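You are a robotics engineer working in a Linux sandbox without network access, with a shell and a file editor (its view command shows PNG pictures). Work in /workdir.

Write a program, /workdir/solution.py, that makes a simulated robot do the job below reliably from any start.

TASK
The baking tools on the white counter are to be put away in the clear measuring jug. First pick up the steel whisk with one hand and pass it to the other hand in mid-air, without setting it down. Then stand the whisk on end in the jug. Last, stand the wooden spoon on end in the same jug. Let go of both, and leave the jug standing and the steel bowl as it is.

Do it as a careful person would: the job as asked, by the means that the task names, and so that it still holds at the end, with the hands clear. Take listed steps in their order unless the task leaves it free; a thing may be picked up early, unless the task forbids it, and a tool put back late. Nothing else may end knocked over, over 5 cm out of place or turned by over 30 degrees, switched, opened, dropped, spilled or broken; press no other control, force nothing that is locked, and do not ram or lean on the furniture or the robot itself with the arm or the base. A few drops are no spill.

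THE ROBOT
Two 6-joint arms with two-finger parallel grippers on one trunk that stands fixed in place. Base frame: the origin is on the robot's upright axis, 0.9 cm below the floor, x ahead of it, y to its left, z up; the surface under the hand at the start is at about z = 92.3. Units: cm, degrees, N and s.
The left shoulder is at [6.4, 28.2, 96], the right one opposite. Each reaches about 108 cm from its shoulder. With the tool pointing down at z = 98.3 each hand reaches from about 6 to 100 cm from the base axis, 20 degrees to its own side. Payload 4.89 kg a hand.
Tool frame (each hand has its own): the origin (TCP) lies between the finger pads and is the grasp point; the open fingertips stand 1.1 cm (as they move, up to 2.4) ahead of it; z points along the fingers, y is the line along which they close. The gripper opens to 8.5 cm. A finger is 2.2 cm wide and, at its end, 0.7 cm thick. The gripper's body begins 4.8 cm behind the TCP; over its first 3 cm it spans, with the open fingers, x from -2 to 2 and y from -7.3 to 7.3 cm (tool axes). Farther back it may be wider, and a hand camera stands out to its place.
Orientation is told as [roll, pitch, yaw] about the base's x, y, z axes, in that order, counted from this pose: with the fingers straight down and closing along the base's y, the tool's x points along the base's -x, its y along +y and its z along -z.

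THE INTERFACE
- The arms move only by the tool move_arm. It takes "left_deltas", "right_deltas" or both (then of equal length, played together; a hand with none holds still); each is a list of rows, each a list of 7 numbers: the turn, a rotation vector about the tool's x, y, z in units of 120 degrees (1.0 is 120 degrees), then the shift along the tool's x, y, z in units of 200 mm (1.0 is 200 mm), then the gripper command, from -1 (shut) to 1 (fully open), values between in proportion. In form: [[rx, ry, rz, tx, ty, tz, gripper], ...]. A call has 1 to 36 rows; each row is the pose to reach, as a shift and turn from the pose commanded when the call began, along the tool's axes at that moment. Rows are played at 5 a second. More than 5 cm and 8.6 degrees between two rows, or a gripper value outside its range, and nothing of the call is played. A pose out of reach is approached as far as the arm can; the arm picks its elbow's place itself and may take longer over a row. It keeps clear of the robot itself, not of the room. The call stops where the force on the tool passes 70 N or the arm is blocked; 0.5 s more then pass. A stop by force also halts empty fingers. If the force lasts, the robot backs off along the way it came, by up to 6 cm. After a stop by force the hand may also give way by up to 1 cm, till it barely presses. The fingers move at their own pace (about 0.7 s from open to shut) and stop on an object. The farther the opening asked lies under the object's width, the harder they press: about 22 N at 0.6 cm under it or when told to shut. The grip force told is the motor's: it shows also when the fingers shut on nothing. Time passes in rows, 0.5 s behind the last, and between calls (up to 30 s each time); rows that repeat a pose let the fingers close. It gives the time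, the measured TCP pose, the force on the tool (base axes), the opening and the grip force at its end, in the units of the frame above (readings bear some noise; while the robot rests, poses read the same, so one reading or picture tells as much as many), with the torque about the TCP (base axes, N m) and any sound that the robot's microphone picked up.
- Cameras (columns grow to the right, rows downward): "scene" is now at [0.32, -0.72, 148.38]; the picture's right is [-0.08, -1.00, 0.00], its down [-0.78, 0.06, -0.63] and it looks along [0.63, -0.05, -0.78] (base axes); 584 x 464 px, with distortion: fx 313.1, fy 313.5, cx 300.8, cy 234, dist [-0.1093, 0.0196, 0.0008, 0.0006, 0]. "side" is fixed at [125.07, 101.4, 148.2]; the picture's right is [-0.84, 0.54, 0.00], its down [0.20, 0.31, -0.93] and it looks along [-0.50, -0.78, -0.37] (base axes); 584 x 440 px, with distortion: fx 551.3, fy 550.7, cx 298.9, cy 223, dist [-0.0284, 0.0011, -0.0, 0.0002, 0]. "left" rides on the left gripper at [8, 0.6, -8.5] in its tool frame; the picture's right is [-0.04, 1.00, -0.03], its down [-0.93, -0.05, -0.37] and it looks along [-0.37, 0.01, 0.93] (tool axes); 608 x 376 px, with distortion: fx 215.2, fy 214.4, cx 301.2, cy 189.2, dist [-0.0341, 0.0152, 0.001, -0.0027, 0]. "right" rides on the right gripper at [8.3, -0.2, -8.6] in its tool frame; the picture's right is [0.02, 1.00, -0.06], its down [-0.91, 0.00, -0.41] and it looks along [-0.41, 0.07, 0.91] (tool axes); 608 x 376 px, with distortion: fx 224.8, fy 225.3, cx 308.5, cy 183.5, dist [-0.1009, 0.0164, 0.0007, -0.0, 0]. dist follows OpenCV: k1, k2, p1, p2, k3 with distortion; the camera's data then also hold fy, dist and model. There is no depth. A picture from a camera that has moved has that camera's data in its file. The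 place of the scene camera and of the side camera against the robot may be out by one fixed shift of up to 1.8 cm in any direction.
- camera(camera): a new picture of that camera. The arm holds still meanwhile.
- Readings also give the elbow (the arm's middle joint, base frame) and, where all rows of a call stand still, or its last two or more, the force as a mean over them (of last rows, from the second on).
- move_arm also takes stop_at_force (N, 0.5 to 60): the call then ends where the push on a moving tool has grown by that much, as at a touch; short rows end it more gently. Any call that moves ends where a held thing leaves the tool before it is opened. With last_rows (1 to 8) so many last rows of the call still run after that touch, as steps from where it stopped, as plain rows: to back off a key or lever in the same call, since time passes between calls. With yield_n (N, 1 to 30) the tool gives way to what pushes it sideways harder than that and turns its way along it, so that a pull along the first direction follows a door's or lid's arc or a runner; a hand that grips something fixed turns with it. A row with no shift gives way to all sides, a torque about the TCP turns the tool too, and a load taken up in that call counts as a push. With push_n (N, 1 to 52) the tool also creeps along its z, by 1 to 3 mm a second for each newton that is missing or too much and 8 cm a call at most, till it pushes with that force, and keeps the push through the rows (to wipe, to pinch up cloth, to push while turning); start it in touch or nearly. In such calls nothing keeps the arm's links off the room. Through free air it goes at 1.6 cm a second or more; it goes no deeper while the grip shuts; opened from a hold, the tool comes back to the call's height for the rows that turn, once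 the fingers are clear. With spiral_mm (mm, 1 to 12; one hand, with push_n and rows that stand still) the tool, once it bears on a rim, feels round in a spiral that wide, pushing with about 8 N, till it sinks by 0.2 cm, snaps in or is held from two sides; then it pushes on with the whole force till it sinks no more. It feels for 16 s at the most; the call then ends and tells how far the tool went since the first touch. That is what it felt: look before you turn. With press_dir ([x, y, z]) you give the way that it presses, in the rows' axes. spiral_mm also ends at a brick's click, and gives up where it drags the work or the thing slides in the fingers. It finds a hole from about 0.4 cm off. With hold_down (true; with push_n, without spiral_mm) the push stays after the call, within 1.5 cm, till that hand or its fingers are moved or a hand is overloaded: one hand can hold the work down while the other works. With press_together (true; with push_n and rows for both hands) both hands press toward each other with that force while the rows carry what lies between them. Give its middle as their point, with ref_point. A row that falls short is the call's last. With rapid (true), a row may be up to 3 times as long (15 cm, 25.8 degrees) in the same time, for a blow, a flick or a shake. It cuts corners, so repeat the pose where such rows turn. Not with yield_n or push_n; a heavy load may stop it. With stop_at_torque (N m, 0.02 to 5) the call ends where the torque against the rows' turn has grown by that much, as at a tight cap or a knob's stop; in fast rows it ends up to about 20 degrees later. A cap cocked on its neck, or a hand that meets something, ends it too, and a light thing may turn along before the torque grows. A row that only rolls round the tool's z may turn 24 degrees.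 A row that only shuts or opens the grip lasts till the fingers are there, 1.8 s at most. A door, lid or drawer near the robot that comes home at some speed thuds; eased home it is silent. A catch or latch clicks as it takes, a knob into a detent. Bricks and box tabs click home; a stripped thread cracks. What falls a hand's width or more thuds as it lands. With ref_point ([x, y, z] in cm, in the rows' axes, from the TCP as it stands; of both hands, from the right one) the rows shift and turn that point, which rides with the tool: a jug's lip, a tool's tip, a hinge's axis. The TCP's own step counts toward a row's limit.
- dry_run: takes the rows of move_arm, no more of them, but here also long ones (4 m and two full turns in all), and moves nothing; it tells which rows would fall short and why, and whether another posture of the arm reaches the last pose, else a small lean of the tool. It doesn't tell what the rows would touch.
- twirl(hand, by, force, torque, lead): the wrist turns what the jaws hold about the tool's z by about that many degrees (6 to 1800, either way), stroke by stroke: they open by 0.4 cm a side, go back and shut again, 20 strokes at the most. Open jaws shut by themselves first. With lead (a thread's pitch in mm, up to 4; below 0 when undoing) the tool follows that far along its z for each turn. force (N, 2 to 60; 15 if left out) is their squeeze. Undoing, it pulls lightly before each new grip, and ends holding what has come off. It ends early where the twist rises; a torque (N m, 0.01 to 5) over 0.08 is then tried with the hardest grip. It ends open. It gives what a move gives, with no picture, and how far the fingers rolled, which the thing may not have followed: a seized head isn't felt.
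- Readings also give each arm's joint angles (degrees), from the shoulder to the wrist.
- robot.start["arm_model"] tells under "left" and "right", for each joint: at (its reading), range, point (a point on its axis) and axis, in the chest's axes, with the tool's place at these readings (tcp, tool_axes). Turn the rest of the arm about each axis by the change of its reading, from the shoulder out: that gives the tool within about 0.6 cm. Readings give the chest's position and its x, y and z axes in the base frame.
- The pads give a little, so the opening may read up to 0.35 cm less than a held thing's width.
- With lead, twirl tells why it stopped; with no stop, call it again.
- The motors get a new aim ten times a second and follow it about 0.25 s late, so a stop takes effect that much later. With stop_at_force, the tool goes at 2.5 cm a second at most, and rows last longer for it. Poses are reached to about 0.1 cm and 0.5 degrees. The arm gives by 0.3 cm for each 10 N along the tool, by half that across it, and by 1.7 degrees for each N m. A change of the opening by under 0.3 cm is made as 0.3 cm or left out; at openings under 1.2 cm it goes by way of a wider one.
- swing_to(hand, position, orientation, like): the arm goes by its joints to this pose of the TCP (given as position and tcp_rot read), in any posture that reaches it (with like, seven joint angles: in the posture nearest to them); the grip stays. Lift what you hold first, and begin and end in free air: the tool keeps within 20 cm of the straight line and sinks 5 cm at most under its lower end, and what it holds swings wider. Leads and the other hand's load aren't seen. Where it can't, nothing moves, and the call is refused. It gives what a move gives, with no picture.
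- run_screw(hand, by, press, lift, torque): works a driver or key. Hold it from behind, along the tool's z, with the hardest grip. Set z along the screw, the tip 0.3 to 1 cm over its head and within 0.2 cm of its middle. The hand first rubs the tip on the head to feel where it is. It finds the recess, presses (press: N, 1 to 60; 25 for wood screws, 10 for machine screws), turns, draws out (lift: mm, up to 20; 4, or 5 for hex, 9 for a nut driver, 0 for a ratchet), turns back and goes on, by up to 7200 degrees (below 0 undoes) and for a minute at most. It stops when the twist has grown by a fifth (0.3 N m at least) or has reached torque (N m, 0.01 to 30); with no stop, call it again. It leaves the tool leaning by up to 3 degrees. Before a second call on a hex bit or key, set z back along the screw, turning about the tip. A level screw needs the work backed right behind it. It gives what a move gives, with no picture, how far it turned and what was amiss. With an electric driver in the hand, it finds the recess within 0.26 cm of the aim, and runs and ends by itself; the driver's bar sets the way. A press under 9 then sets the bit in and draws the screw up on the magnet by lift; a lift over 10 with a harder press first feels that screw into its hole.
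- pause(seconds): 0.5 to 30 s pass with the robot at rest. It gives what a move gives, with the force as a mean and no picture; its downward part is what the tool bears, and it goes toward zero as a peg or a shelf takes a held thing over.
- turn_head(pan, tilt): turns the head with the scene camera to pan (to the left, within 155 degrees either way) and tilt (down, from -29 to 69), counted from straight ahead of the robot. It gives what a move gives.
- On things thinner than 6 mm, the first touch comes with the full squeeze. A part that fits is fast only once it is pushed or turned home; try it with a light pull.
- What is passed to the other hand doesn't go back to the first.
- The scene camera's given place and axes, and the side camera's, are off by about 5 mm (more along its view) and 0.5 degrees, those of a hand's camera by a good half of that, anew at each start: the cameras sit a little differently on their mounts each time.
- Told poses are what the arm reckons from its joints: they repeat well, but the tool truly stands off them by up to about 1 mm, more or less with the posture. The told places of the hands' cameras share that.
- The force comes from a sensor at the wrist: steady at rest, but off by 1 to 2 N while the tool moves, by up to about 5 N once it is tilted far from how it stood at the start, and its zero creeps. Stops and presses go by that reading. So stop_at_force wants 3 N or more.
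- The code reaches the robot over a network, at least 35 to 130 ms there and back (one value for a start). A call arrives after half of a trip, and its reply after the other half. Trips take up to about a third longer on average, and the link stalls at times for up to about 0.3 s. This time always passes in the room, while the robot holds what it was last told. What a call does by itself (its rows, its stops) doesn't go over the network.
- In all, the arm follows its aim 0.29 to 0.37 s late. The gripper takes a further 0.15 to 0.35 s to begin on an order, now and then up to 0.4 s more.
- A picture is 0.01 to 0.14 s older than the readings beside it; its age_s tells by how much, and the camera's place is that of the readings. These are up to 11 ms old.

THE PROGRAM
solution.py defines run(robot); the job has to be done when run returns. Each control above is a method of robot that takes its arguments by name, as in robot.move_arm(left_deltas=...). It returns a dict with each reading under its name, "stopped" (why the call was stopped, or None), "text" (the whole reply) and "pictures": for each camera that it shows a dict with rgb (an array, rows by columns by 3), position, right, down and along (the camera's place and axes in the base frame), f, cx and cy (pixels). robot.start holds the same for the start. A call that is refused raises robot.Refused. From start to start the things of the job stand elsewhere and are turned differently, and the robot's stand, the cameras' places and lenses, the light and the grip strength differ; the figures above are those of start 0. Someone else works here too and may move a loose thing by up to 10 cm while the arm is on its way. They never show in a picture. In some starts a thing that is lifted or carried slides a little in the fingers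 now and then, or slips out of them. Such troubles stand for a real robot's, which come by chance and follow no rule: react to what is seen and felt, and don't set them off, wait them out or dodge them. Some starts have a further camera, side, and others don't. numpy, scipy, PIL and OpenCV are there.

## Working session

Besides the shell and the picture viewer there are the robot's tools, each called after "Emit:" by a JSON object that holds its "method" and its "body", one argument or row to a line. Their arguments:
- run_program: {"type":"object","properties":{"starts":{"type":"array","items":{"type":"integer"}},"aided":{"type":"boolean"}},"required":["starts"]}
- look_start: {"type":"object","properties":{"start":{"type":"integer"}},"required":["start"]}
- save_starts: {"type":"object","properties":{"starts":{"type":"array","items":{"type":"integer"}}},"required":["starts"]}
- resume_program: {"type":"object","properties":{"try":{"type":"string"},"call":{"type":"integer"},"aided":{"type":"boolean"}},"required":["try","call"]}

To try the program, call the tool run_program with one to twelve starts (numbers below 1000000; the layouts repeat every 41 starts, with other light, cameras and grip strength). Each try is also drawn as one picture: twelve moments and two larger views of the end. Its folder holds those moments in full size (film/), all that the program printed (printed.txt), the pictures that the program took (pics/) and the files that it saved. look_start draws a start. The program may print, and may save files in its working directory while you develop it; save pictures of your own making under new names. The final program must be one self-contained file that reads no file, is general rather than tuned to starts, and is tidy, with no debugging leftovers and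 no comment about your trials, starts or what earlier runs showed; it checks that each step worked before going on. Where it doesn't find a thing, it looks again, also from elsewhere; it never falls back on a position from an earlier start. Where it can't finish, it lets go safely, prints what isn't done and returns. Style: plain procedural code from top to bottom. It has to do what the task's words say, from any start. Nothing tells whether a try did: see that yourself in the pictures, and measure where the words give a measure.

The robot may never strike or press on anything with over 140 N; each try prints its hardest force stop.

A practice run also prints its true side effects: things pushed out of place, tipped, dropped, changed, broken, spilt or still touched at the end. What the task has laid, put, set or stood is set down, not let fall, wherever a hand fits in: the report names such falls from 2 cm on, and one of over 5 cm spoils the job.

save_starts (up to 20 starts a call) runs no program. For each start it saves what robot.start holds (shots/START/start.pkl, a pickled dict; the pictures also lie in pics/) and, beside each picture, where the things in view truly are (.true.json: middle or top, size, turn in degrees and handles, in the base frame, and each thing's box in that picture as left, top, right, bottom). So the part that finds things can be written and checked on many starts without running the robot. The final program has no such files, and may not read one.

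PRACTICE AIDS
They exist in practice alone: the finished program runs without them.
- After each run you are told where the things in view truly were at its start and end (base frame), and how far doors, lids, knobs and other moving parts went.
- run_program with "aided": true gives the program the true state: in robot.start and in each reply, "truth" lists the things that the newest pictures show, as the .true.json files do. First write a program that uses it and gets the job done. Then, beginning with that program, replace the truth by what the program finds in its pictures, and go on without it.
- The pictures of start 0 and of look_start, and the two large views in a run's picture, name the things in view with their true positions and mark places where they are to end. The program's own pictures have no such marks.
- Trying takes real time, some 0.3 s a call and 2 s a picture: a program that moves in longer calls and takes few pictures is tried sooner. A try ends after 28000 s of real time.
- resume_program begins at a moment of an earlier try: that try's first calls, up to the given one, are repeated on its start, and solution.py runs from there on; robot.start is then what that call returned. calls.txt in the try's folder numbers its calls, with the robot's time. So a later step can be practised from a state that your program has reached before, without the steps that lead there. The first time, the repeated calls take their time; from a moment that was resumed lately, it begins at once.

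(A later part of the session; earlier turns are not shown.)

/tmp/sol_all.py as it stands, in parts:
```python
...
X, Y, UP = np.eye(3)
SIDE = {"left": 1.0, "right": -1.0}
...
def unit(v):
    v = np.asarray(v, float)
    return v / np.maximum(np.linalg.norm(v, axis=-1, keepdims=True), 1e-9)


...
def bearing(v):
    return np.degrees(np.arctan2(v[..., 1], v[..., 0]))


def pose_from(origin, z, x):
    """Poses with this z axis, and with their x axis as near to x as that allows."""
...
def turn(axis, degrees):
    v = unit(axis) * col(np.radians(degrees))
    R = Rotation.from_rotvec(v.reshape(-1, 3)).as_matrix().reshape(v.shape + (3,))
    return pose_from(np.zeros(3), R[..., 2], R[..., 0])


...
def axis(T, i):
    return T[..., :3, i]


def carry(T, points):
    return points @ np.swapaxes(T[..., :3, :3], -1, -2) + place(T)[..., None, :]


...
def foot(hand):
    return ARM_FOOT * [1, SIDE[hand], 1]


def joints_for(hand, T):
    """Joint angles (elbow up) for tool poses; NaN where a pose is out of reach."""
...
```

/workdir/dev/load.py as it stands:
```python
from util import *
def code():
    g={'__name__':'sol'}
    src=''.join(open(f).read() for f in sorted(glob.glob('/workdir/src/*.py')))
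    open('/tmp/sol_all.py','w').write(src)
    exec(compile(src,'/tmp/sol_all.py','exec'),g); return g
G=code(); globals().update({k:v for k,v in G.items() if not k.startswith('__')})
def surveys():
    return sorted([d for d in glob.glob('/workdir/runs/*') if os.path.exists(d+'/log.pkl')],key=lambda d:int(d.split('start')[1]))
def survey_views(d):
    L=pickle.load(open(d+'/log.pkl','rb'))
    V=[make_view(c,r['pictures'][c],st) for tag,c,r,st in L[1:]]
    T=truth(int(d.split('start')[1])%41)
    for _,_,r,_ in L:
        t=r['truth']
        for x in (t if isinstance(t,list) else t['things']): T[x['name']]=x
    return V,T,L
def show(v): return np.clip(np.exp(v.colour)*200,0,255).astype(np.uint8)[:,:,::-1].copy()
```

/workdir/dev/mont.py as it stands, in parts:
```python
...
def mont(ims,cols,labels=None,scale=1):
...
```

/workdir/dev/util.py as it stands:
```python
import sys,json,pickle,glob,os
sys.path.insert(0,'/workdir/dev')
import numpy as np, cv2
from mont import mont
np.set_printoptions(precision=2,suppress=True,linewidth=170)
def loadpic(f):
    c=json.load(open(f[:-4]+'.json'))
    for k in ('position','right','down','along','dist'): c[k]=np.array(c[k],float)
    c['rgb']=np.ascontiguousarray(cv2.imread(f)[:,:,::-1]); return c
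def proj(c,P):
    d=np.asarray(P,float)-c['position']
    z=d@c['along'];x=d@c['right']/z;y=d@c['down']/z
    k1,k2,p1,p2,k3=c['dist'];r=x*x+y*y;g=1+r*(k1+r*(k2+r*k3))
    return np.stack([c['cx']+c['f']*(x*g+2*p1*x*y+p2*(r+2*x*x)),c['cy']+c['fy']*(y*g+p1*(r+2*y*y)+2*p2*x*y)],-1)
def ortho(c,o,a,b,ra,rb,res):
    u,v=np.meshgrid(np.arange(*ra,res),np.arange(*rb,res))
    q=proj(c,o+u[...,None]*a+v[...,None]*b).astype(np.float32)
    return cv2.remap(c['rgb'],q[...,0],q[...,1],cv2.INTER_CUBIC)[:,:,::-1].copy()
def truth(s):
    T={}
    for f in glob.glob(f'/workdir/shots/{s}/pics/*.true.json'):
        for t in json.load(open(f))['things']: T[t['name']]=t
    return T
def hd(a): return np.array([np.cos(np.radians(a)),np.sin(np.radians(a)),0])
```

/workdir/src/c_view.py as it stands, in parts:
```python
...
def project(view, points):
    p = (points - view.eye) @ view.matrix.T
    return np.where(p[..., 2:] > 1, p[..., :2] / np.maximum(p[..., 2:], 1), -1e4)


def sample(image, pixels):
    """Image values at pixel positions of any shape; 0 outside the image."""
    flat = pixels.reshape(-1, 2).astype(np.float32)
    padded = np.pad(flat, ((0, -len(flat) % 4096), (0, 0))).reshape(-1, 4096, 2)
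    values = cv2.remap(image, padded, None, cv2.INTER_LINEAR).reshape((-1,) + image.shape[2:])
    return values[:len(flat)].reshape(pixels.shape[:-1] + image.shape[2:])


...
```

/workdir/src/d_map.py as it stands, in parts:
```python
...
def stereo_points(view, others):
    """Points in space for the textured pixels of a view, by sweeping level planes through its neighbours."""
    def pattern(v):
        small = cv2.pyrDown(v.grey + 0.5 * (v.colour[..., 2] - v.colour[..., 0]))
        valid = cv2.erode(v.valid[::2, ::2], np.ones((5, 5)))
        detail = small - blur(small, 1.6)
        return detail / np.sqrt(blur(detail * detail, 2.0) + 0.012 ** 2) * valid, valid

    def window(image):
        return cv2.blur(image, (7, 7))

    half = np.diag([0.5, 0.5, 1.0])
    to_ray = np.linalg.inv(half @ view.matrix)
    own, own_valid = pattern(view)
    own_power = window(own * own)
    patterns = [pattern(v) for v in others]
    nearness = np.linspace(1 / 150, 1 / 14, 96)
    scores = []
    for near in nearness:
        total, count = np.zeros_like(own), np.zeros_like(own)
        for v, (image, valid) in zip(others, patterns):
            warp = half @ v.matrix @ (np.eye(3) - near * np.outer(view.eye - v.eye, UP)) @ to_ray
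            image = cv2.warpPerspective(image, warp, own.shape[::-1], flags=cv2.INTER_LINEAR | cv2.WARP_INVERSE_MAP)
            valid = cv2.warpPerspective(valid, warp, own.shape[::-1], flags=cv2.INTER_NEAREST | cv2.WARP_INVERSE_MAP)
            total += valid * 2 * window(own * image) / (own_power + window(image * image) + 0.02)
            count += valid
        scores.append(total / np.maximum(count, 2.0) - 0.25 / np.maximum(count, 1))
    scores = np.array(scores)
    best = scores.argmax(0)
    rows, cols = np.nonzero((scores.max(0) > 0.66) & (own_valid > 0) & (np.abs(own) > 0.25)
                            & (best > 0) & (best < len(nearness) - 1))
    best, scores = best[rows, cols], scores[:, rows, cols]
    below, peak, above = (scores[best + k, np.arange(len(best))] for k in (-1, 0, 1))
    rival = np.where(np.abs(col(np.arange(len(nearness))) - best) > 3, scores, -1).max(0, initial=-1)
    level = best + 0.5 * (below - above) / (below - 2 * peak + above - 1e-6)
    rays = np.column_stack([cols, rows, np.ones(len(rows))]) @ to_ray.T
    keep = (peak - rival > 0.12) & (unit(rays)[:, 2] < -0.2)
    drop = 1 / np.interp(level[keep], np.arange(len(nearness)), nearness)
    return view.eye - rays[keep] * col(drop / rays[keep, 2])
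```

Emit:
{"method": "run_program", "body": {
  "starts": [83,53,54,55,56,58,59,60,61,63,64,65],
  "aided": true
}}

```text
start 83: the program ran to its end; ended at 15 s after 25 calls; force stops 0; side effects: none; picture: runs/007_start83/film.png
truly, at the start (base frame, cm): whisk middle [55.7, -11.1, 95.0], turned 43.0 degrees; jug top [103.5, 7.8, 92.7], turned 130.0 degrees; wooden spoon middle [77.7, -20.2, 93.1], turned 19.0 degrees
truly, at the end (base frame, cm): whisk middle [55.7, -11.1, 95.0], turned 43.0 degrees; jug top [103.5, 7.8, 92.7], turned 130.0 degrees; wooden spoon middle [77.7, -20.2, 93.1], turned 19.0 degrees; snowflake ornament middle [80.9, 4.6, 99.9], turned 104.0 degrees; measuring jug middle [102.6, 9.0, 99.6], turned 130.0 degrees

start 53: the program ran to its end; ended at 14 s after 25 calls; force stops 0; side effects: none; picture: runs/007_start53/film.png
truly, at the start (base frame, cm): whisk middle [74.2, 6.2, 94.4], turned -16.0 degrees; jug top [90.0, 29.2, 92.1], turned 7.0 degrees; wooden spoon middle [85.6, -10.4, 92.5], turned 36.0 degrees; dish soap middle [82.0, -29.7, 103.0], turned 61.0 degrees
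truly, at the end (base frame, cm): whisk middle [74.2, 6.2, 94.4], turned -16.0 degrees; jug top [90.0, 29.2, 92.1], turned 7.0 degrees; wooden spoon middle [85.6, -10.4, 92.5], turned 36.0 degrees; measuring jug middle [91.5, 29.4, 99.0], turned 7.0 degrees; dish soap middle [82.0, -29.7, 103.0], turned 61.0 degrees; lid middle [97.6, 10.7, 101.7], turned -31.0 degrees

start 54: the program ran to its end; ended at 12 s after 25 calls; force stops 0; side effects: none; picture: runs/007_start54/film.png
truly, at the start (base frame, cm): whisk middle [53.3, -2.8, 94.5], turned 38.0 degrees; jug top [82.9, 13.2, 92.2], turned 136.0 degrees; wooden spoon middle [79.0, -12.3, 92.6], turned -129.0 degrees; measuring jug middle [81.8, 14.3, 99.1], turned 136.0 degrees
truly, at the end (base frame, cm): whisk middle [53.3, -2.8, 94.5], turned 38.0 degrees; jug top [82.9, 13.2, 92.2], turned 136.0 degrees; wooden spoon middle [79.0, -12.3, 92.6], turned -129.0 degrees; measuring jug middle [81.8, 14.3, 99.1], turned 136.0 degrees

start 55: the program ran to its end; ended at 17 s after 25 calls; force stops 0; side effects: none; picture: runs/007_start55/film.png
truly, at the start (base frame, cm): whisk middle [54.2, -27.5, 93.3], turned 135.0 degrees; jug top [94.0, 9.7, 91.1], turned -16.0 degrees; wooden spoon middle [61.6, -23.1, 91.5], turned 133.0 degrees; dish soap middle [88.4, -40.2, 101.9], turned 19.0 degrees
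truly, at the end (base frame, cm): whisk middle [54.2, -27.5, 93.3], turned 135.0 degrees; jug top [94.0, 9.7, 91.1], turned -16.0 degrees; wooden spoon middle [61.6, -23.1, 91.5], turned 133.0 degrees; dish soap middle [88.4, -40.2, 101.9], turned 19.0 degrees; measuring jug middle [95.4, 9.3, 97.9], turned -16.0 degrees

start 56: the program ran to its end; ended at 15 s after 25 calls; force stops 0; side effects: none; picture: runs/007_start56/film.png
truly, at the start (base frame, cm): whisk middle [64.5, 4.0, 93.7], turned -145.0 degrees; jug top [96.2, 8.3, 91.4], turned -68.0 degrees; wooden spoon middle [81.8, -15.3, 91.8], turned -143.0 degrees; gingerbread ornament middle [59.2, -32.7, 98.5], turned 139.0 degrees; power strip plug middle [49.2, -13.6, 76.6], turned -50.0 degrees; snowflake ornament middle [83.0, -45.2, 99.6], turned -179.0 degrees
truly, at the end (base frame, cm): whisk middle [64.5, 4.0, 93.7], turned -145.0 degrees; jug top [96.2, 8.3, 91.4], turned -68.0 degrees; wooden spoon middle [81.8, -15.3, 91.8], turned -143.0 degrees; measuring jug middle [96.8, 6.9, 98.3], turned -68.0 degrees; steel mixing bowl middle [101.2, -23.4, 97.3], turned -82.0 degrees

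start 58: the program ran to its end; ended at 15 s after 25 calls; force stops 0; side effects: none; picture: runs/007_start58/film.png
truly, at the start (base frame, cm): whisk middle [55.4, -0.5, 95.0], turned -145.0 degrees; jug top [92.6, 5.7, 92.8], turned 17.0 degrees; wooden spoon middle [73.4, -19.4, 93.1], turned 41.0 degrees; cereal box middle [78.2, -49.8, 106.9], turned 46.0 degrees
truly, at the end (base frame, cm): whisk middle [55.4, -0.5, 95.0], turned -145.0 degrees; jug top [92.6, 5.7, 92.8], turned 17.0 degrees; wooden spoon middle [73.4, -19.4, 93.1], turned 41.0 degrees; cereal box middle [78.2, -49.8, 106.9], turned 46.0 degrees; measuring jug middle [94.0, 6.1, 99.6], turned 17.0 degrees

start 59: the program ran to its end; ended at 15 s after 25 calls; force stops 0; side effects: none; picture: runs/007_start59/film.png
truly, at the start (base frame, cm): whisk middle [62.7, -13.7, 93.5], turned -100.0 degrees; jug top [87.3, 18.8, 91.3], turned -49.0 degrees; wooden spoon middle [88.3, -27.5, 91.6], turned -147.0 degrees
truly, at the end (base frame, cm): whisk middle [62.7, -13.7, 93.5], turned -100.0 degrees; jug top [87.3, 18.8, 91.3], turned -49.0 degrees; wooden spoon middle [88.3, -27.5, 91.6], turned -147.0 degrees; measuring jug middle [88.2, 17.7, 98.1], turned -49.0 degrees

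start 60: the program ran to its end; ended at 15 s after 25 calls; force stops 0; side effects: none; picture: runs/007_start60/film.png
truly, at the start (base frame, cm): whisk middle [47.0, -15.5, 93.7], turned -170.0 degrees; jug top [92.6, 12.2, 91.5], turned -176.0 degrees; wooden spoon middle [87.9, -21.0, 91.9], turned -179.0 degrees
truly, at the end (base frame, cm): whisk middle [47.0, -15.5, 93.7], turned -170.0 degrees; jug top [92.6, 12.2, 91.5], turned -176.0 degrees; wooden spoon middle [87.9, -21.0, 91.9], turned -179.0 degrees; tumbler middle [77.7, -34.1, 95.7], turned -139.0 degrees; measuring jug middle [91.1, 12.1, 98.3], turned -176.0 degrees

start 61: the program ran to its end; ended at 15 s after 25 calls; force stops 0; side effects: none; picture: runs/007_start61/film.png
truly, at the start (base frame, cm): whisk middle [72.1, -4.1, 94.7], turned 51.0 degrees; jug top [94.0, 26.2, 92.5], turned -34.0 degrees; wooden spoon middle [90.4, -3.8, 92.9], turned -167.0 degrees; lid middle [61.9, -31.4, 102.0], turned 7.0 degrees; strawberry jam jar middle [61.9, -31.4, 97.2], turned 7.0 degrees
truly, at the end (base frame, cm): whisk middle [72.1, -4.1, 94.7], turned 51.0 degrees; jug top [94.0, 26.2, 92.5], turned -34.0 degrees; wooden spoon middle [90.4, -3.8, 92.9], turned -167.0 degrees; lid middle [61.9, -31.4, 102.0], turned 7.0 degrees; measuring jug middle [95.2, 25.4, 99.3], turned -34.0 degrees; steel mixing bowl middle [98.5, -25.2, 98.3], turned -85.0 degrees; strawberry jam jar middle [61.9, -31.4, 97.2], turned 7.0 degrees

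start 63: the program ran to its end; ended at 13 s after 25 calls; force stops 0; side effects: none; picture: runs/007_start63/film.png
truly, at the start (base frame, cm): whisk middle [56.5, -3.0, 93.4], turned -151.0 degrees; jug top [88.4, 28.3, 91.2], turned 47.0 degrees; wooden spoon middle [88.2, -9.0, 91.5], turned 56.0 degrees; lid middle [85.5, 11.3, 101.1], turned -71.0 degrees
truly, at the end (base frame, cm): whisk middle [56.5, -3.0, 93.4], turned -151.0 degrees; jug top [88.4, 28.3, 91.2], turned 47.0 degrees; wooden spoon middle [88.2, -9.0, 91.5], turned 56.0 degrees; lid middle [85.5, 11.3, 101.1], turned -71.0 degrees; measuring jug middle [89.4, 29.4, 98.0], turned 47.0 degrees; can of soup middle [72.3, -9.5, 96.3], turned -62.0 degrees; choc spread jar middle [85.5, 11.3, 96.3], turned -71.0 degrees

start 64: the simulator could not run this start; take another

start 65: the program ran to its end; ended at 15 s after 25 calls; force stops 0; side effects: none; picture: runs/007_start65/film.png
truly, at the start (base frame, cm): whisk middle [44.5, -12.0, 95.0], turned 136.0 degrees; jug top [86.0, 26.2, 92.8], turned -115.0 degrees; wooden spoon middle [93.6, 7.7, 93.2], turned 30.0 degrees; measuring jug middle [85.4, 24.9, 99.6], turned -115.0 degrees
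truly, at the end (base frame, cm): whisk middle [44.5, -12.0, 95.0], turned 136.0 degrees; jug top [86.0, 26.2, 92.8], turned -115.0 degrees; wooden spoon middle [93.6, 7.7, 93.2], turned 30.0 degrees; measuring jug middle [85.4, 24.9, 99.6], turned -115.0 degrees; steel mixing bowl middle [96.6, -15.1, 98.6], turned -80.0 degrees
```

Emit:
{"method": "run_program", "body": {
  "starts": [66,67,68,69,70,71,73,74,75,77,79,80],
  "aided": true
}}

```text
start 66: the program ran to its end; ended at 14 s after 25 calls; force stops 0; side effects: none; picture: runs/008_start66/film.png
truly, at the start (base frame, cm): whisk middle [61.0, -27.0, 93.5], turned 145.0 degrees; jug top [88.1, 19.3, 91.2], turned -114.0 degrees; wooden spoon middle [71.3, 4.8, 91.6], turned 146.0 degrees
truly, at the end (base frame, cm): whisk middle [61.0, -27.0, 93.5], turned 145.0 degrees; jug top [88.1, 19.3, 91.2], turned -114.0 degrees; wooden spoon middle [71.3, 4.8, 91.6], turned 146.0 degrees; measuring jug middle [87.5, 17.9, 98.1], turned -114.0 degrees

start 67: the program ran to its end; ended at 14 s after 25 calls; force stops 0; side effects: none; picture: runs/008_start67/film.png
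truly, at the start (base frame, cm): whisk middle [59.6, -2.6, 93.9], turned 59.0 degrees; jug top [90.8, 19.4, 91.6], turned 121.0 degrees; wooden spoon middle [78.5, -16.9, 92.0], turned -141.0 degrees
truly, at the end (base frame, cm): whisk middle [59.6, -2.6, 93.9], turned 59.0 degrees; jug top [90.8, 19.4, 91.6], turned 121.0 degrees; wooden spoon middle [78.5, -16.9, 92.0], turned -141.0 degrees; measuring jug middle [90.0, 20.6, 98.5], turned 121.0 degrees

start 68: the program ran to its end; ended at 13 s after 25 calls; force stops 0; side effects: none; picture: runs/008_start68/film.png
truly, at the start (base frame, cm): whisk middle [64.8, -9.9, 93.5], turned -41.0 degrees; jug top [77.2, 13.2, 91.3], turned -125.0 degrees; wooden spoon middle [83.5, -23.7, 91.7], turned 77.0 degrees; measuring jug middle [76.4, 12.0, 98.1], turned -125.0 degrees
truly, at the end (base frame, cm): whisk middle [64.8, -9.9, 93.5], turned -41.0 degrees; jug top [77.2, 13.2, 91.3], turned -125.0 degrees; wooden spoon middle [83.5, -23.7, 91.7], turned 77.0 degrees; measuring jug middle [76.4, 12.0, 98.1], turned -125.0 degrees; black slotted block middle [104.9, 15.9, 100.6], turned -14.0 degrees

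start 69: the program ran to its end; ended at 16 s after 25 calls; force stops 0; side effects: none; picture: runs/008_start69/film.png
truly, at the start (base frame, cm): whisk middle [63.0, 1.0, 94.3], turned -129.0 degrees; jug top [88.7, 26.5, 92.0], turned 22.0 degrees; wooden spoon middle [74.8, -8.1, 92.4], turned -152.0 degrees; lid middle [71.2, -29.7, 103.7], turned 0.0 degrees; mayonnaise jar middle [71.2, -29.7, 97.9], turned 0.0 degrees
truly, at the end (base frame, cm): whisk middle [63.0, 1.0, 94.3], turned -129.0 degrees; jug top [88.7, 26.5, 92.0], turned 22.0 degrees; wooden spoon middle [74.8, -8.1, 92.4], turned -152.0 degrees; lid middle [71.2, -29.7, 103.7], turned 0.0 degrees; mayonnaise jar middle [71.2, -29.7, 97.9], turned 0.0 degrees; measuring jug middle [90.0, 27.0, 98.9], turned 22.0 degrees; steel mixing bowl middle [95.2, -24.3, 97.9], turned -15.0 degrees; tumbler middle [83.5, 9.0, 96.2], turned 114.0 degrees

start 70: the program ran to its end; ended at 13 s after 25 calls; force stops 0; side effects: none; picture: runs/008_start70/film.png
truly, at the start (base frame, cm): whisk middle [72.9, -41.6, 94.1], turned -66.0 degrees; jug top [87.6, 16.7, 91.9], turned 119.0 degrees; wooden spoon middle [89.1, -15.4, 92.3], turned -53.0 degrees; can of soup middle [75.2, -18.8, 97.0], turned -45.0 degrees
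truly, at the end (base frame, cm): whisk middle [72.9, -41.6, 94.1], turned -66.0 degrees; jug top [87.6, 16.7, 91.9], turned 119.0 degrees; wooden spoon middle [89.1, -15.4, 92.3], turned -53.0 degrees; can of soup middle [75.2, -18.8, 97.0], turned -45.0 degrees; measuring jug middle [86.9, 18.0, 98.7], turned 119.0 degrees

start 71: the program ran to its end; ended at 13 s after 25 calls; force stops 0; side effects: none; picture: runs/008_start71/film.png
truly, at the start (base frame, cm): whisk middle [59.4, 2.5, 94.7], turned 51.0 degrees; jug top [103.2, 15.8, 92.5], turned 49.0 degrees; wooden spoon middle [73.3, -3.3, 92.8], turned -120.0 degrees; snowflake ornament middle [83.9, 34.1, 100.1], turned -19.0 degrees; bag of sugar middle [77.7, -29.2, 99.3], turned 113.0 degrees
truly, at the end (base frame, cm): whisk middle [59.4, 2.5, 94.7], turned 51.0 degrees; jug top [103.2, 15.8, 92.5], turned 49.0 degrees; wooden spoon middle [73.3, -3.3, 92.8], turned -120.0 degrees; snowflake ornament middle [83.9, 34.1, 100.1], turned -19.0 degrees; bag of sugar middle [77.7, -29.2, 99.3], turned 113.0 degrees; steel mixing bowl middle [102.3, -15.7, 98.3], turned -88.0 degrees

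start 73: the program ran to its end; ended at 19 s after 25 calls; force stops 0; side effects: none; picture: runs/008_start73/film.png
truly, at the start (base frame, cm): whisk middle [59.2, -22.4, 93.8], turned -140.0 degrees; jug top [87.7, 7.0, 91.5], turned 44.0 degrees; wooden spoon middle [83.1, -33.2, 91.9], turned 154.0 degrees
truly, at the end (base frame, cm): whisk middle [59.2, -22.4, 93.8], turned -140.0 degrees; jug top [87.7, 7.0, 91.5], turned 44.0 degrees; wooden spoon middle [83.1, -33.2, 91.9], turned 154.0 degrees; measuring jug middle [88.7, 8.0, 98.4], turned 44.0 degrees

start 74: the program ran to its end; ended at 13 s after 25 calls; force stops 0; side effects: none; picture: runs/008_start74/film.png
truly, at the start (base frame, cm): whisk middle [50.7, -12.5, 93.8], turned 74.0 degrees; jug top [104.8, 19.0, 91.6], turned -20.0 degrees; wooden spoon middle [86.2, 1.8, 92.0], turned 54.0 degrees; tomato ketchup bottle flip lid middle [70.3, 10.2, 111.2], turned to -0.0 degrees (shut 0.0, open 150.0); tomato ketchup bottle middle [70.3, 10.2, 101.0], turned 81.0 degrees
truly, at the end (base frame, cm): whisk middle [50.7, -12.5, 93.8], turned 74.0 degrees; jug top [104.8, 19.0, 91.6], turned -20.0 degrees; wooden spoon middle [86.2, 1.8, 92.0], turned 54.0 degrees; tomato ketchup bottle flip lid middle [70.3, 10.2, 111.2], turned to -0.0 degrees (shut 0.0, open 150.0); tomato ketchup bottle middle [70.3, 10.2, 101.0], turned 81.0 degrees
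truly, parts that move: tomato ketchup bottle flip lid turns from 0 (shut) to 150 (open) degrees: -0 at the start, -0 to -0 on the way, -0 at the end

start 75: the program ran to its end; ended at 16 s after 25 calls; force stops 0; side effects: none; picture: runs/008_start75/film.png
truly, at the start (base frame, cm): whisk middle [74.2, 5.7, 93.4], turned 155.0 degrees; jug top [79.3, 27.8, 91.1], turned -158.0 degrees; wooden spoon middle [80.7, -24.7, 91.5], turned 47.0 degrees; measuring jug middle [77.9, 27.2, 98.0], turned -158.0 degrees
truly, at the end (base frame, cm): whisk middle [74.2, 5.7, 93.4], turned 155.0 degrees; jug top [79.3, 27.8, 91.1], turned -158.0 degrees; wooden spoon middle [80.7, -24.7, 91.5], turned 47.0 degrees; measuring jug middle [77.9, 27.2, 98.0], turned -158.0 degrees; tumbler middle [95.5, 8.8, 95.3], turned 175.0 degrees

start 77: the program ran to its end; ended at 14 s after 25 calls; force stops 0; side effects: none; picture: runs/008_start77/film.png
truly, at the start (base frame, cm): whisk middle [58.1, -8.0, 95.0], turned 125.0 degrees; jug top [86.1, 29.5, 92.7], turned -152.0 degrees; wooden spoon middle [88.1, -12.5, 93.1], turned 93.0 degrees; measuring jug middle [84.8, 28.8, 99.6], turned -152.0 degrees
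truly, at the end (base frame, cm): whisk middle [58.1, -8.0, 95.0], turned 125.0 degrees; jug top [86.1, 29.5, 92.7], turned -152.0 degrees; wooden spoon middle [88.1, -12.5, 93.1], turned 93.0 degrees; measuring jug middle [84.8, 28.8, 99.6], turned -152.0 degrees; lid middle [104.5, 16.7, 101.9], turned 10.0 degrees; cereal box middle [90.6, -43.8, 106.8], turned 178.0 degrees

start 79: the program ran to its end; ended at 15 s after 25 calls; force stops 0; side effects: none; picture: runs/008_start79/film.png
truly, at the start (base frame, cm): whisk middle [70.0, 11.5, 94.6], turned -145.0 degrees; wooden spoon middle [80.0, -10.2, 92.7], turned -118.0 degrees
truly, at the end (base frame, cm): whisk middle [70.0, 11.5, 94.6], turned -145.0 degrees; jug top [95.9, 20.4, 92.3], turned -51.0 degrees; wooden spoon middle [80.0, -10.2, 92.7], turned -118.0 degrees; paper towel roll middle [91.1, -26.0, 105.9], turned 127.0 degrees; measuring jug middle [96.8, 19.3, 99.2], turned -51.0 degrees

start 80: the program ran to its end; ended at 13 s after 25 calls; force stops 0; side effects: none; picture: runs/008_start80/film.png
truly, at the start (base frame, cm): whisk middle [75.8, 0.4, 94.7], turned -106.0 degrees; jug top [91.4, 24.1, 92.4], turned -28.0 degrees; wooden spoon middle [86.1, -25.9, 92.8], turned -132.0 degrees; candy-striped tree ornament middle [60.6, -32.5, 101.6], turned -32.0 degrees; measuring jug middle [92.7, 23.4, 99.3], turned -28.0 degrees; power strip plug middle [50.9, -9.9, 77.6], turned -45.0 degrees
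truly, at the end (base frame, cm): whisk middle [75.8, 0.4, 94.7], turned -106.0 degrees; jug top [91.4, 24.1, 92.4], turned -28.0 degrees; wooden spoon middle [86.1, -25.9, 92.8], turned -132.0 degrees; candy-striped tree ornament middle [60.6, -32.5, 101.6], turned -32.0 degrees; dark gingerbread ornament middle [94.8, 0.9, 101.0], turned -4.0 degrees; measuring jug middle [92.7, 23.4, 99.3], turned -28.0 degrees
```

```bash
cd /workdir; python3 - <<'E'
s=open('src/d_map.py').read()
a=s.index("        total, count = np.zeros_like");b=s.index("    scores = np.array(scores)")
s=s[:a]+'''        first, second = np.zeros_like(own), np.zeros_like(own)
        for v, (image, _) in zip(others, patterns):
            warp = half @ v.matrix @ (np.eye(3) - near * np.outer(view.eye - v.eye, UP)) @ to_ray
            image = cv2.warpPerspective(image, warp, own.shape[::-1], flags=cv2.INTER_LINEAR | cv2.WARP_INVERSE_MAP)
            match = 2 * window(own * image) / (own_power + window(image * image) + 0.02)
            first, second = np.maximum(first, match), np.maximum(second, np.minimum(first, match))
        scores.append((first + second) / 2)
'''+s[b:]
s=s.replace("> 0.66","> 0.68").replace("0.012 ** 2","0.008 ** 2").replace("rival > 0.12","rival > 0.08")
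s+='''

def stereo_clouds(views):
    clouds = []
    for view in views:
        others = sorted((v for v in views if v.name == view.name and v is not view),
                        key=lambda v: np.linalg.norm(v.eye - view.eye))
        clouds.append(stereo_points(view, others[:4]))
    return clouds


def counter_level(views, clouds):
    """The height at which most points lie, as the mean over the two hand cameras."""
    edges = np.arange(80, 104, 0.1)
    levels = []
    for hand in SIDE:
        z = np.concatenate([cloud[:, 2] for view, cloud in zip(views, clouds) if view.name == hand])
        levels.append(edges[ndimage.gaussian_filter1d(np.histogram(z, edges)[0] * 1.0, 3).argmax()] + 0.05)
    return float(np.mean(levels))


MAP_CORNER = np.array([10.0, -100.0])
MAP_SIZE = (130, 220, 64)


def height_map(clouds, level):
    """For each square cm of the counter, how high something stands on it."""
    votes = np.zeros(MAP_SIZE, np.uint8)
    hits = np.zeros(MAP_SIZE, np.uint8)
    for cloud in clouds:
        cells = np.round(cloud - [*MAP_CORNER, level]).astype(int)
        cells = cells[((cells >= [0, 0, 4]) & (cells < MAP_SIZE)).all(1)]
        seen = np.zeros(MAP_SIZE, np.uint8)
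        seen[tuple(cells.T)] = 1
        hits += seen
        votes += ndimage.maximum_filter(seen, 3)
    return (((votes >= 3) & (hits >= 2)) * np.arange(MAP_SIZE[2])).max(-1).astype(np.float32)
'''
open('src/d_map.py','w').write(s)
E
cat > /tmp/t.py <<'E'
import sys,time;sys.path.insert(0,'/workdir/dev')
from load import *
ims=[]
for d in surveys():
    s=int(d.split('start')[1])
    if s not in [83,56,71,74,69,73,63,79,70]: continue
    V,T,L=survey_views(d);S=[v for v in V if v.name=='scene'][0];V=[v for v in V if v.name!='scene']
    t=time.time();C=stereo_clouds(V);z=counter_level(V,C);H=height_map(C,z);z0=T['whisk']['foot_top_z'][0]
    print(s,z-z0,time.time()-t)
    im=cv2.applyColorMap(np.clip(H*8,0,255).astype(np.uint8),cv2.COLORMAP_JET);im[H==0]=0
    im=cv2.resize(im[124:14:-1,169:29:-1],None,fx=4,fy=4,interpolation=cv2.INTER_NEAREST)
    x,y=np.meshgrid(np.arange(134.5,24.5,-.25),np.arange(69.5,-70.5,-.25),indexing='ij');P=np.stack([x,y,x*0+z],-1)
    A=np.array([np.where(sample(v.valid,project(v,P))[...,None]>.99,sample(v.colour,project(v,P)),np.nan) for v in V[::3]])
    o=np.clip(np.nan_to_num(np.exp(np.nanmean(A,0)))*200,0,255).astype(np.uint8)[:,:,::-1]
    im=np.where(im.max(-1,keepdims=True)>0,im,o).copy()
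    for n,x in T.items():
        if 'centre' in x and 'size' in x and x['size'][2]>6: cv2.putText(im,n[:8]+' %d'%x['size'][2],(int((70-x['centre'][1])*4)+15,int((135-x['centre'][0])*4)),0,0.45,(255,0,255))
    cv2.putText(im,str(s),(5,430),0,0.7,(0,255,255))
    ims.append(im)
cv2.imwrite('/tmp/a.png',mont(ims[:9],3))
E
python3 /tmp/t.py 2>&1 | grep -v -i warn
```

```text
  o=np.clip(np.nan_to_num(np.exp(np.nanmean(A,0)))*200,0,255).astype(np.uint8)[:,:,::-1]
56 -0.15000000000061675 5.631964683532715
63 -0.050000000000608225 5.668694019317627
69 0.19999999999933493 5.3044068813323975
70 -0.10000000000064801 5.585296392440796
71 -0.05000000000067928 5.376893997192383
73 -0.15000000000061675 5.4703874588012695
74 0.14999999999935199 5.346126079559326
79 -0.2500000000006679 5.442236661911011
83 0.1999999999992923 5.610754728317261
```

View /tmp/a.png

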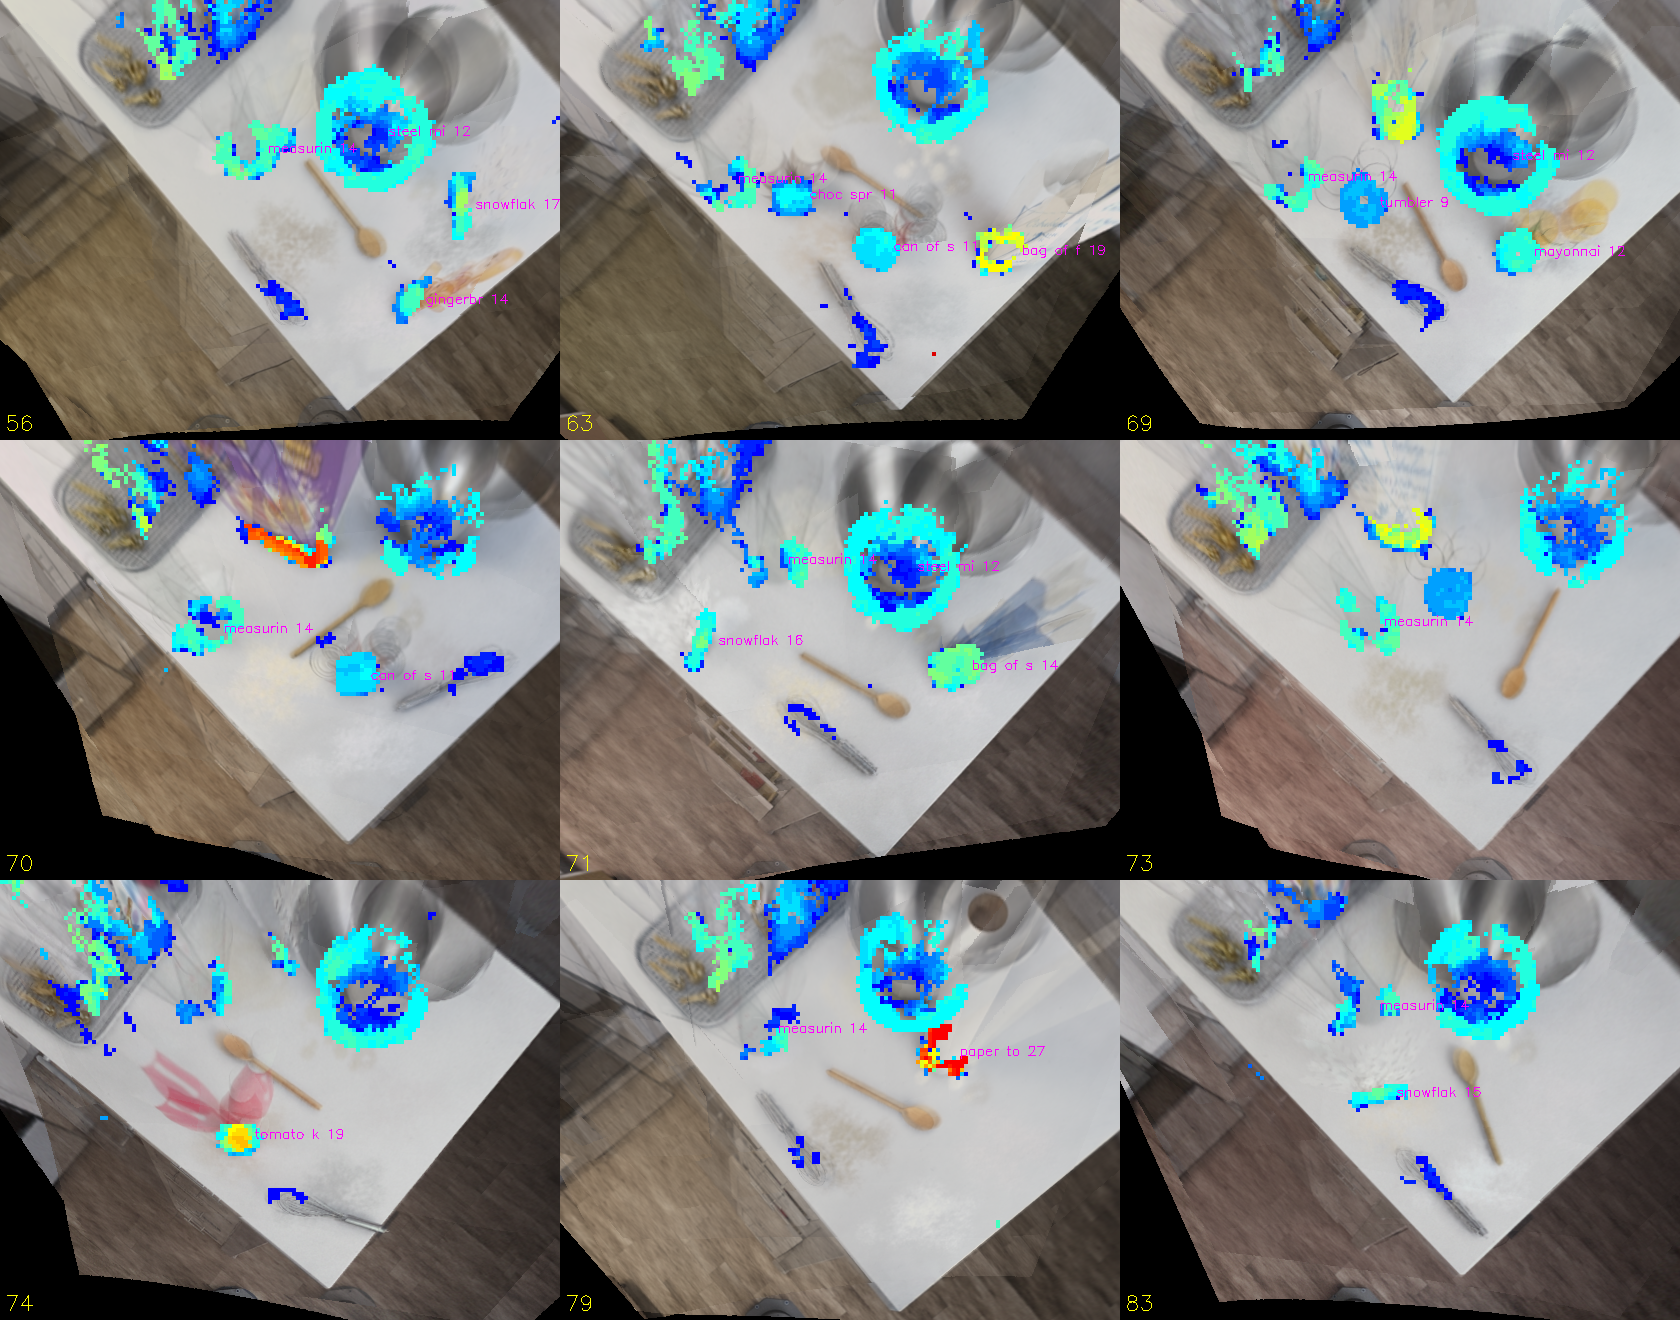

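```bash
cd /workdir; ls -ld --time-style=full-iso runs/007* runs/008_start66 runs/008_start80 | awk '{print $7,$9}'; ls -la runs/007_start64 runs/007_start64/pics 2>/dev/null | head -40; cat > /tmp/t.py <<'E'
import sys,time;sys.path.insert(0,'/workdir/dev')
from load import *
r=pickle.load(open('shots/23/start.pkl','rb'))
for pan in (21.7,35,45):
  ahead = bearing(np.add(r["left_position"], r["right_position"])) * 0.5 + pan * 0.5
  W=turn(UP,ahead)
  for mid in np.radians([5,10,15]):
    out=[]
    for i,(x,tx) in enumerate(zip([36, 40, 44, 49, 54, 59, 64, 68], [48, 52, 58, 68, 78, 86, 92, 96])):
      for h in SIDE:
        sight=pose_from([8,0,-8.4],[-np.sin(mid),0,np.cos(mid)],X)
        eye, target = carry(W, np.array([[x, SIDE[h] * 19 + 3 * (-1) ** i, 138], [tx, SIDE[h] * 12 - 3, 92]]))
        for k in range(60):
            q = joints_for(h, pose_from(eye, target - eye, -axis(W, 0)) @ np.linalg.inv(sight))
            if q[2] > 25: break
            eye = eye + unit((foot(h) - eye) * [1, 1, 0])
        if np.isnan(q).any(): out.append((i,h))
    print(pan,round(np.degrees(mid)),'no solution at',out)
E
python3 /tmp/t.py
```

```text
11:14:46.971949009 runs/007_start53
11:14:33.507948441 runs/007_start54
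11:12:47.295943961 runs/007_start55
11:10:53.987939182 runs/007_start56
11:10:52.191939106 runs/007_start58
11:13:59.771947018 runs/007_start59
11:14:01.027947071 runs/007_start60
11:12:49.643944060 runs/007_start61
11:10:54.851939218 runs/007_start63
11:12:07.771942294 runs/007_start64
11:12:10.187942396 runs/007_start65
11:10:49.667939000 runs/007_start83
19:00:52.521128549 runs/008_start66
19:04:05.309136680 runs/008_start80
runs/007_start64:
total 24
drwxr-xr-x  4 agent agent 4096 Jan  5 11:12 .
drwxr-xr-x 41 agent agent 4096 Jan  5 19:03 ..
drwxr-xr-x  2 agent agent 4096 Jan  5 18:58 .link
drwxr-xr-x  2 agent agent 4096 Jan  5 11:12 pics
-rw-r--r--  1 agent agent    0 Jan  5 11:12 printed.txt
-rw-r--r--  1 agent agent 6873 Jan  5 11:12 solution.py

runs/007_start64/pics:
total 1420
drwxr-xr-x 2 agent agent   4096 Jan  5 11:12 .
drwxr-xr-x 4 agent agent   4096 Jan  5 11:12 ..
-rw-r--r-- 1 agent agent    273 Jan  1  1970 000_left.json
-rw-r--r-- 1 agent agent 319341 Jan  1  1970 000_left.png
-rw-r--r-- 1 agent agent    273 Jan  1  1970 000_right.json
-rw-r--r-- 1 agent agent 323787 Jan  1  1970 000_right.png
-rw-r--r-- 1 agent agent    272 Jan  1  1970 000_scene.json
-rw-r--r-- 1 agent agent 427797 Jan  1  1970 000_scene.png
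-rw-r--r-- 1 agent agent    275 Jan  1  1970 000_side.json
-rw-r--r-- 1 agent agent 348949 Jan  1  1970 000_side.png
21.7 5 no solution at []
21.7 10 no solution at []
21.7 15 no solution at []
35 5 no solution at [(0, 'left')]
35 10 no solution at []
35 15 no solution at []
45 5 no solution at [(0, 'left')]
45 10 no solution at [(0, 'left')]
45 15 no solution at [(0, 'left')]
```

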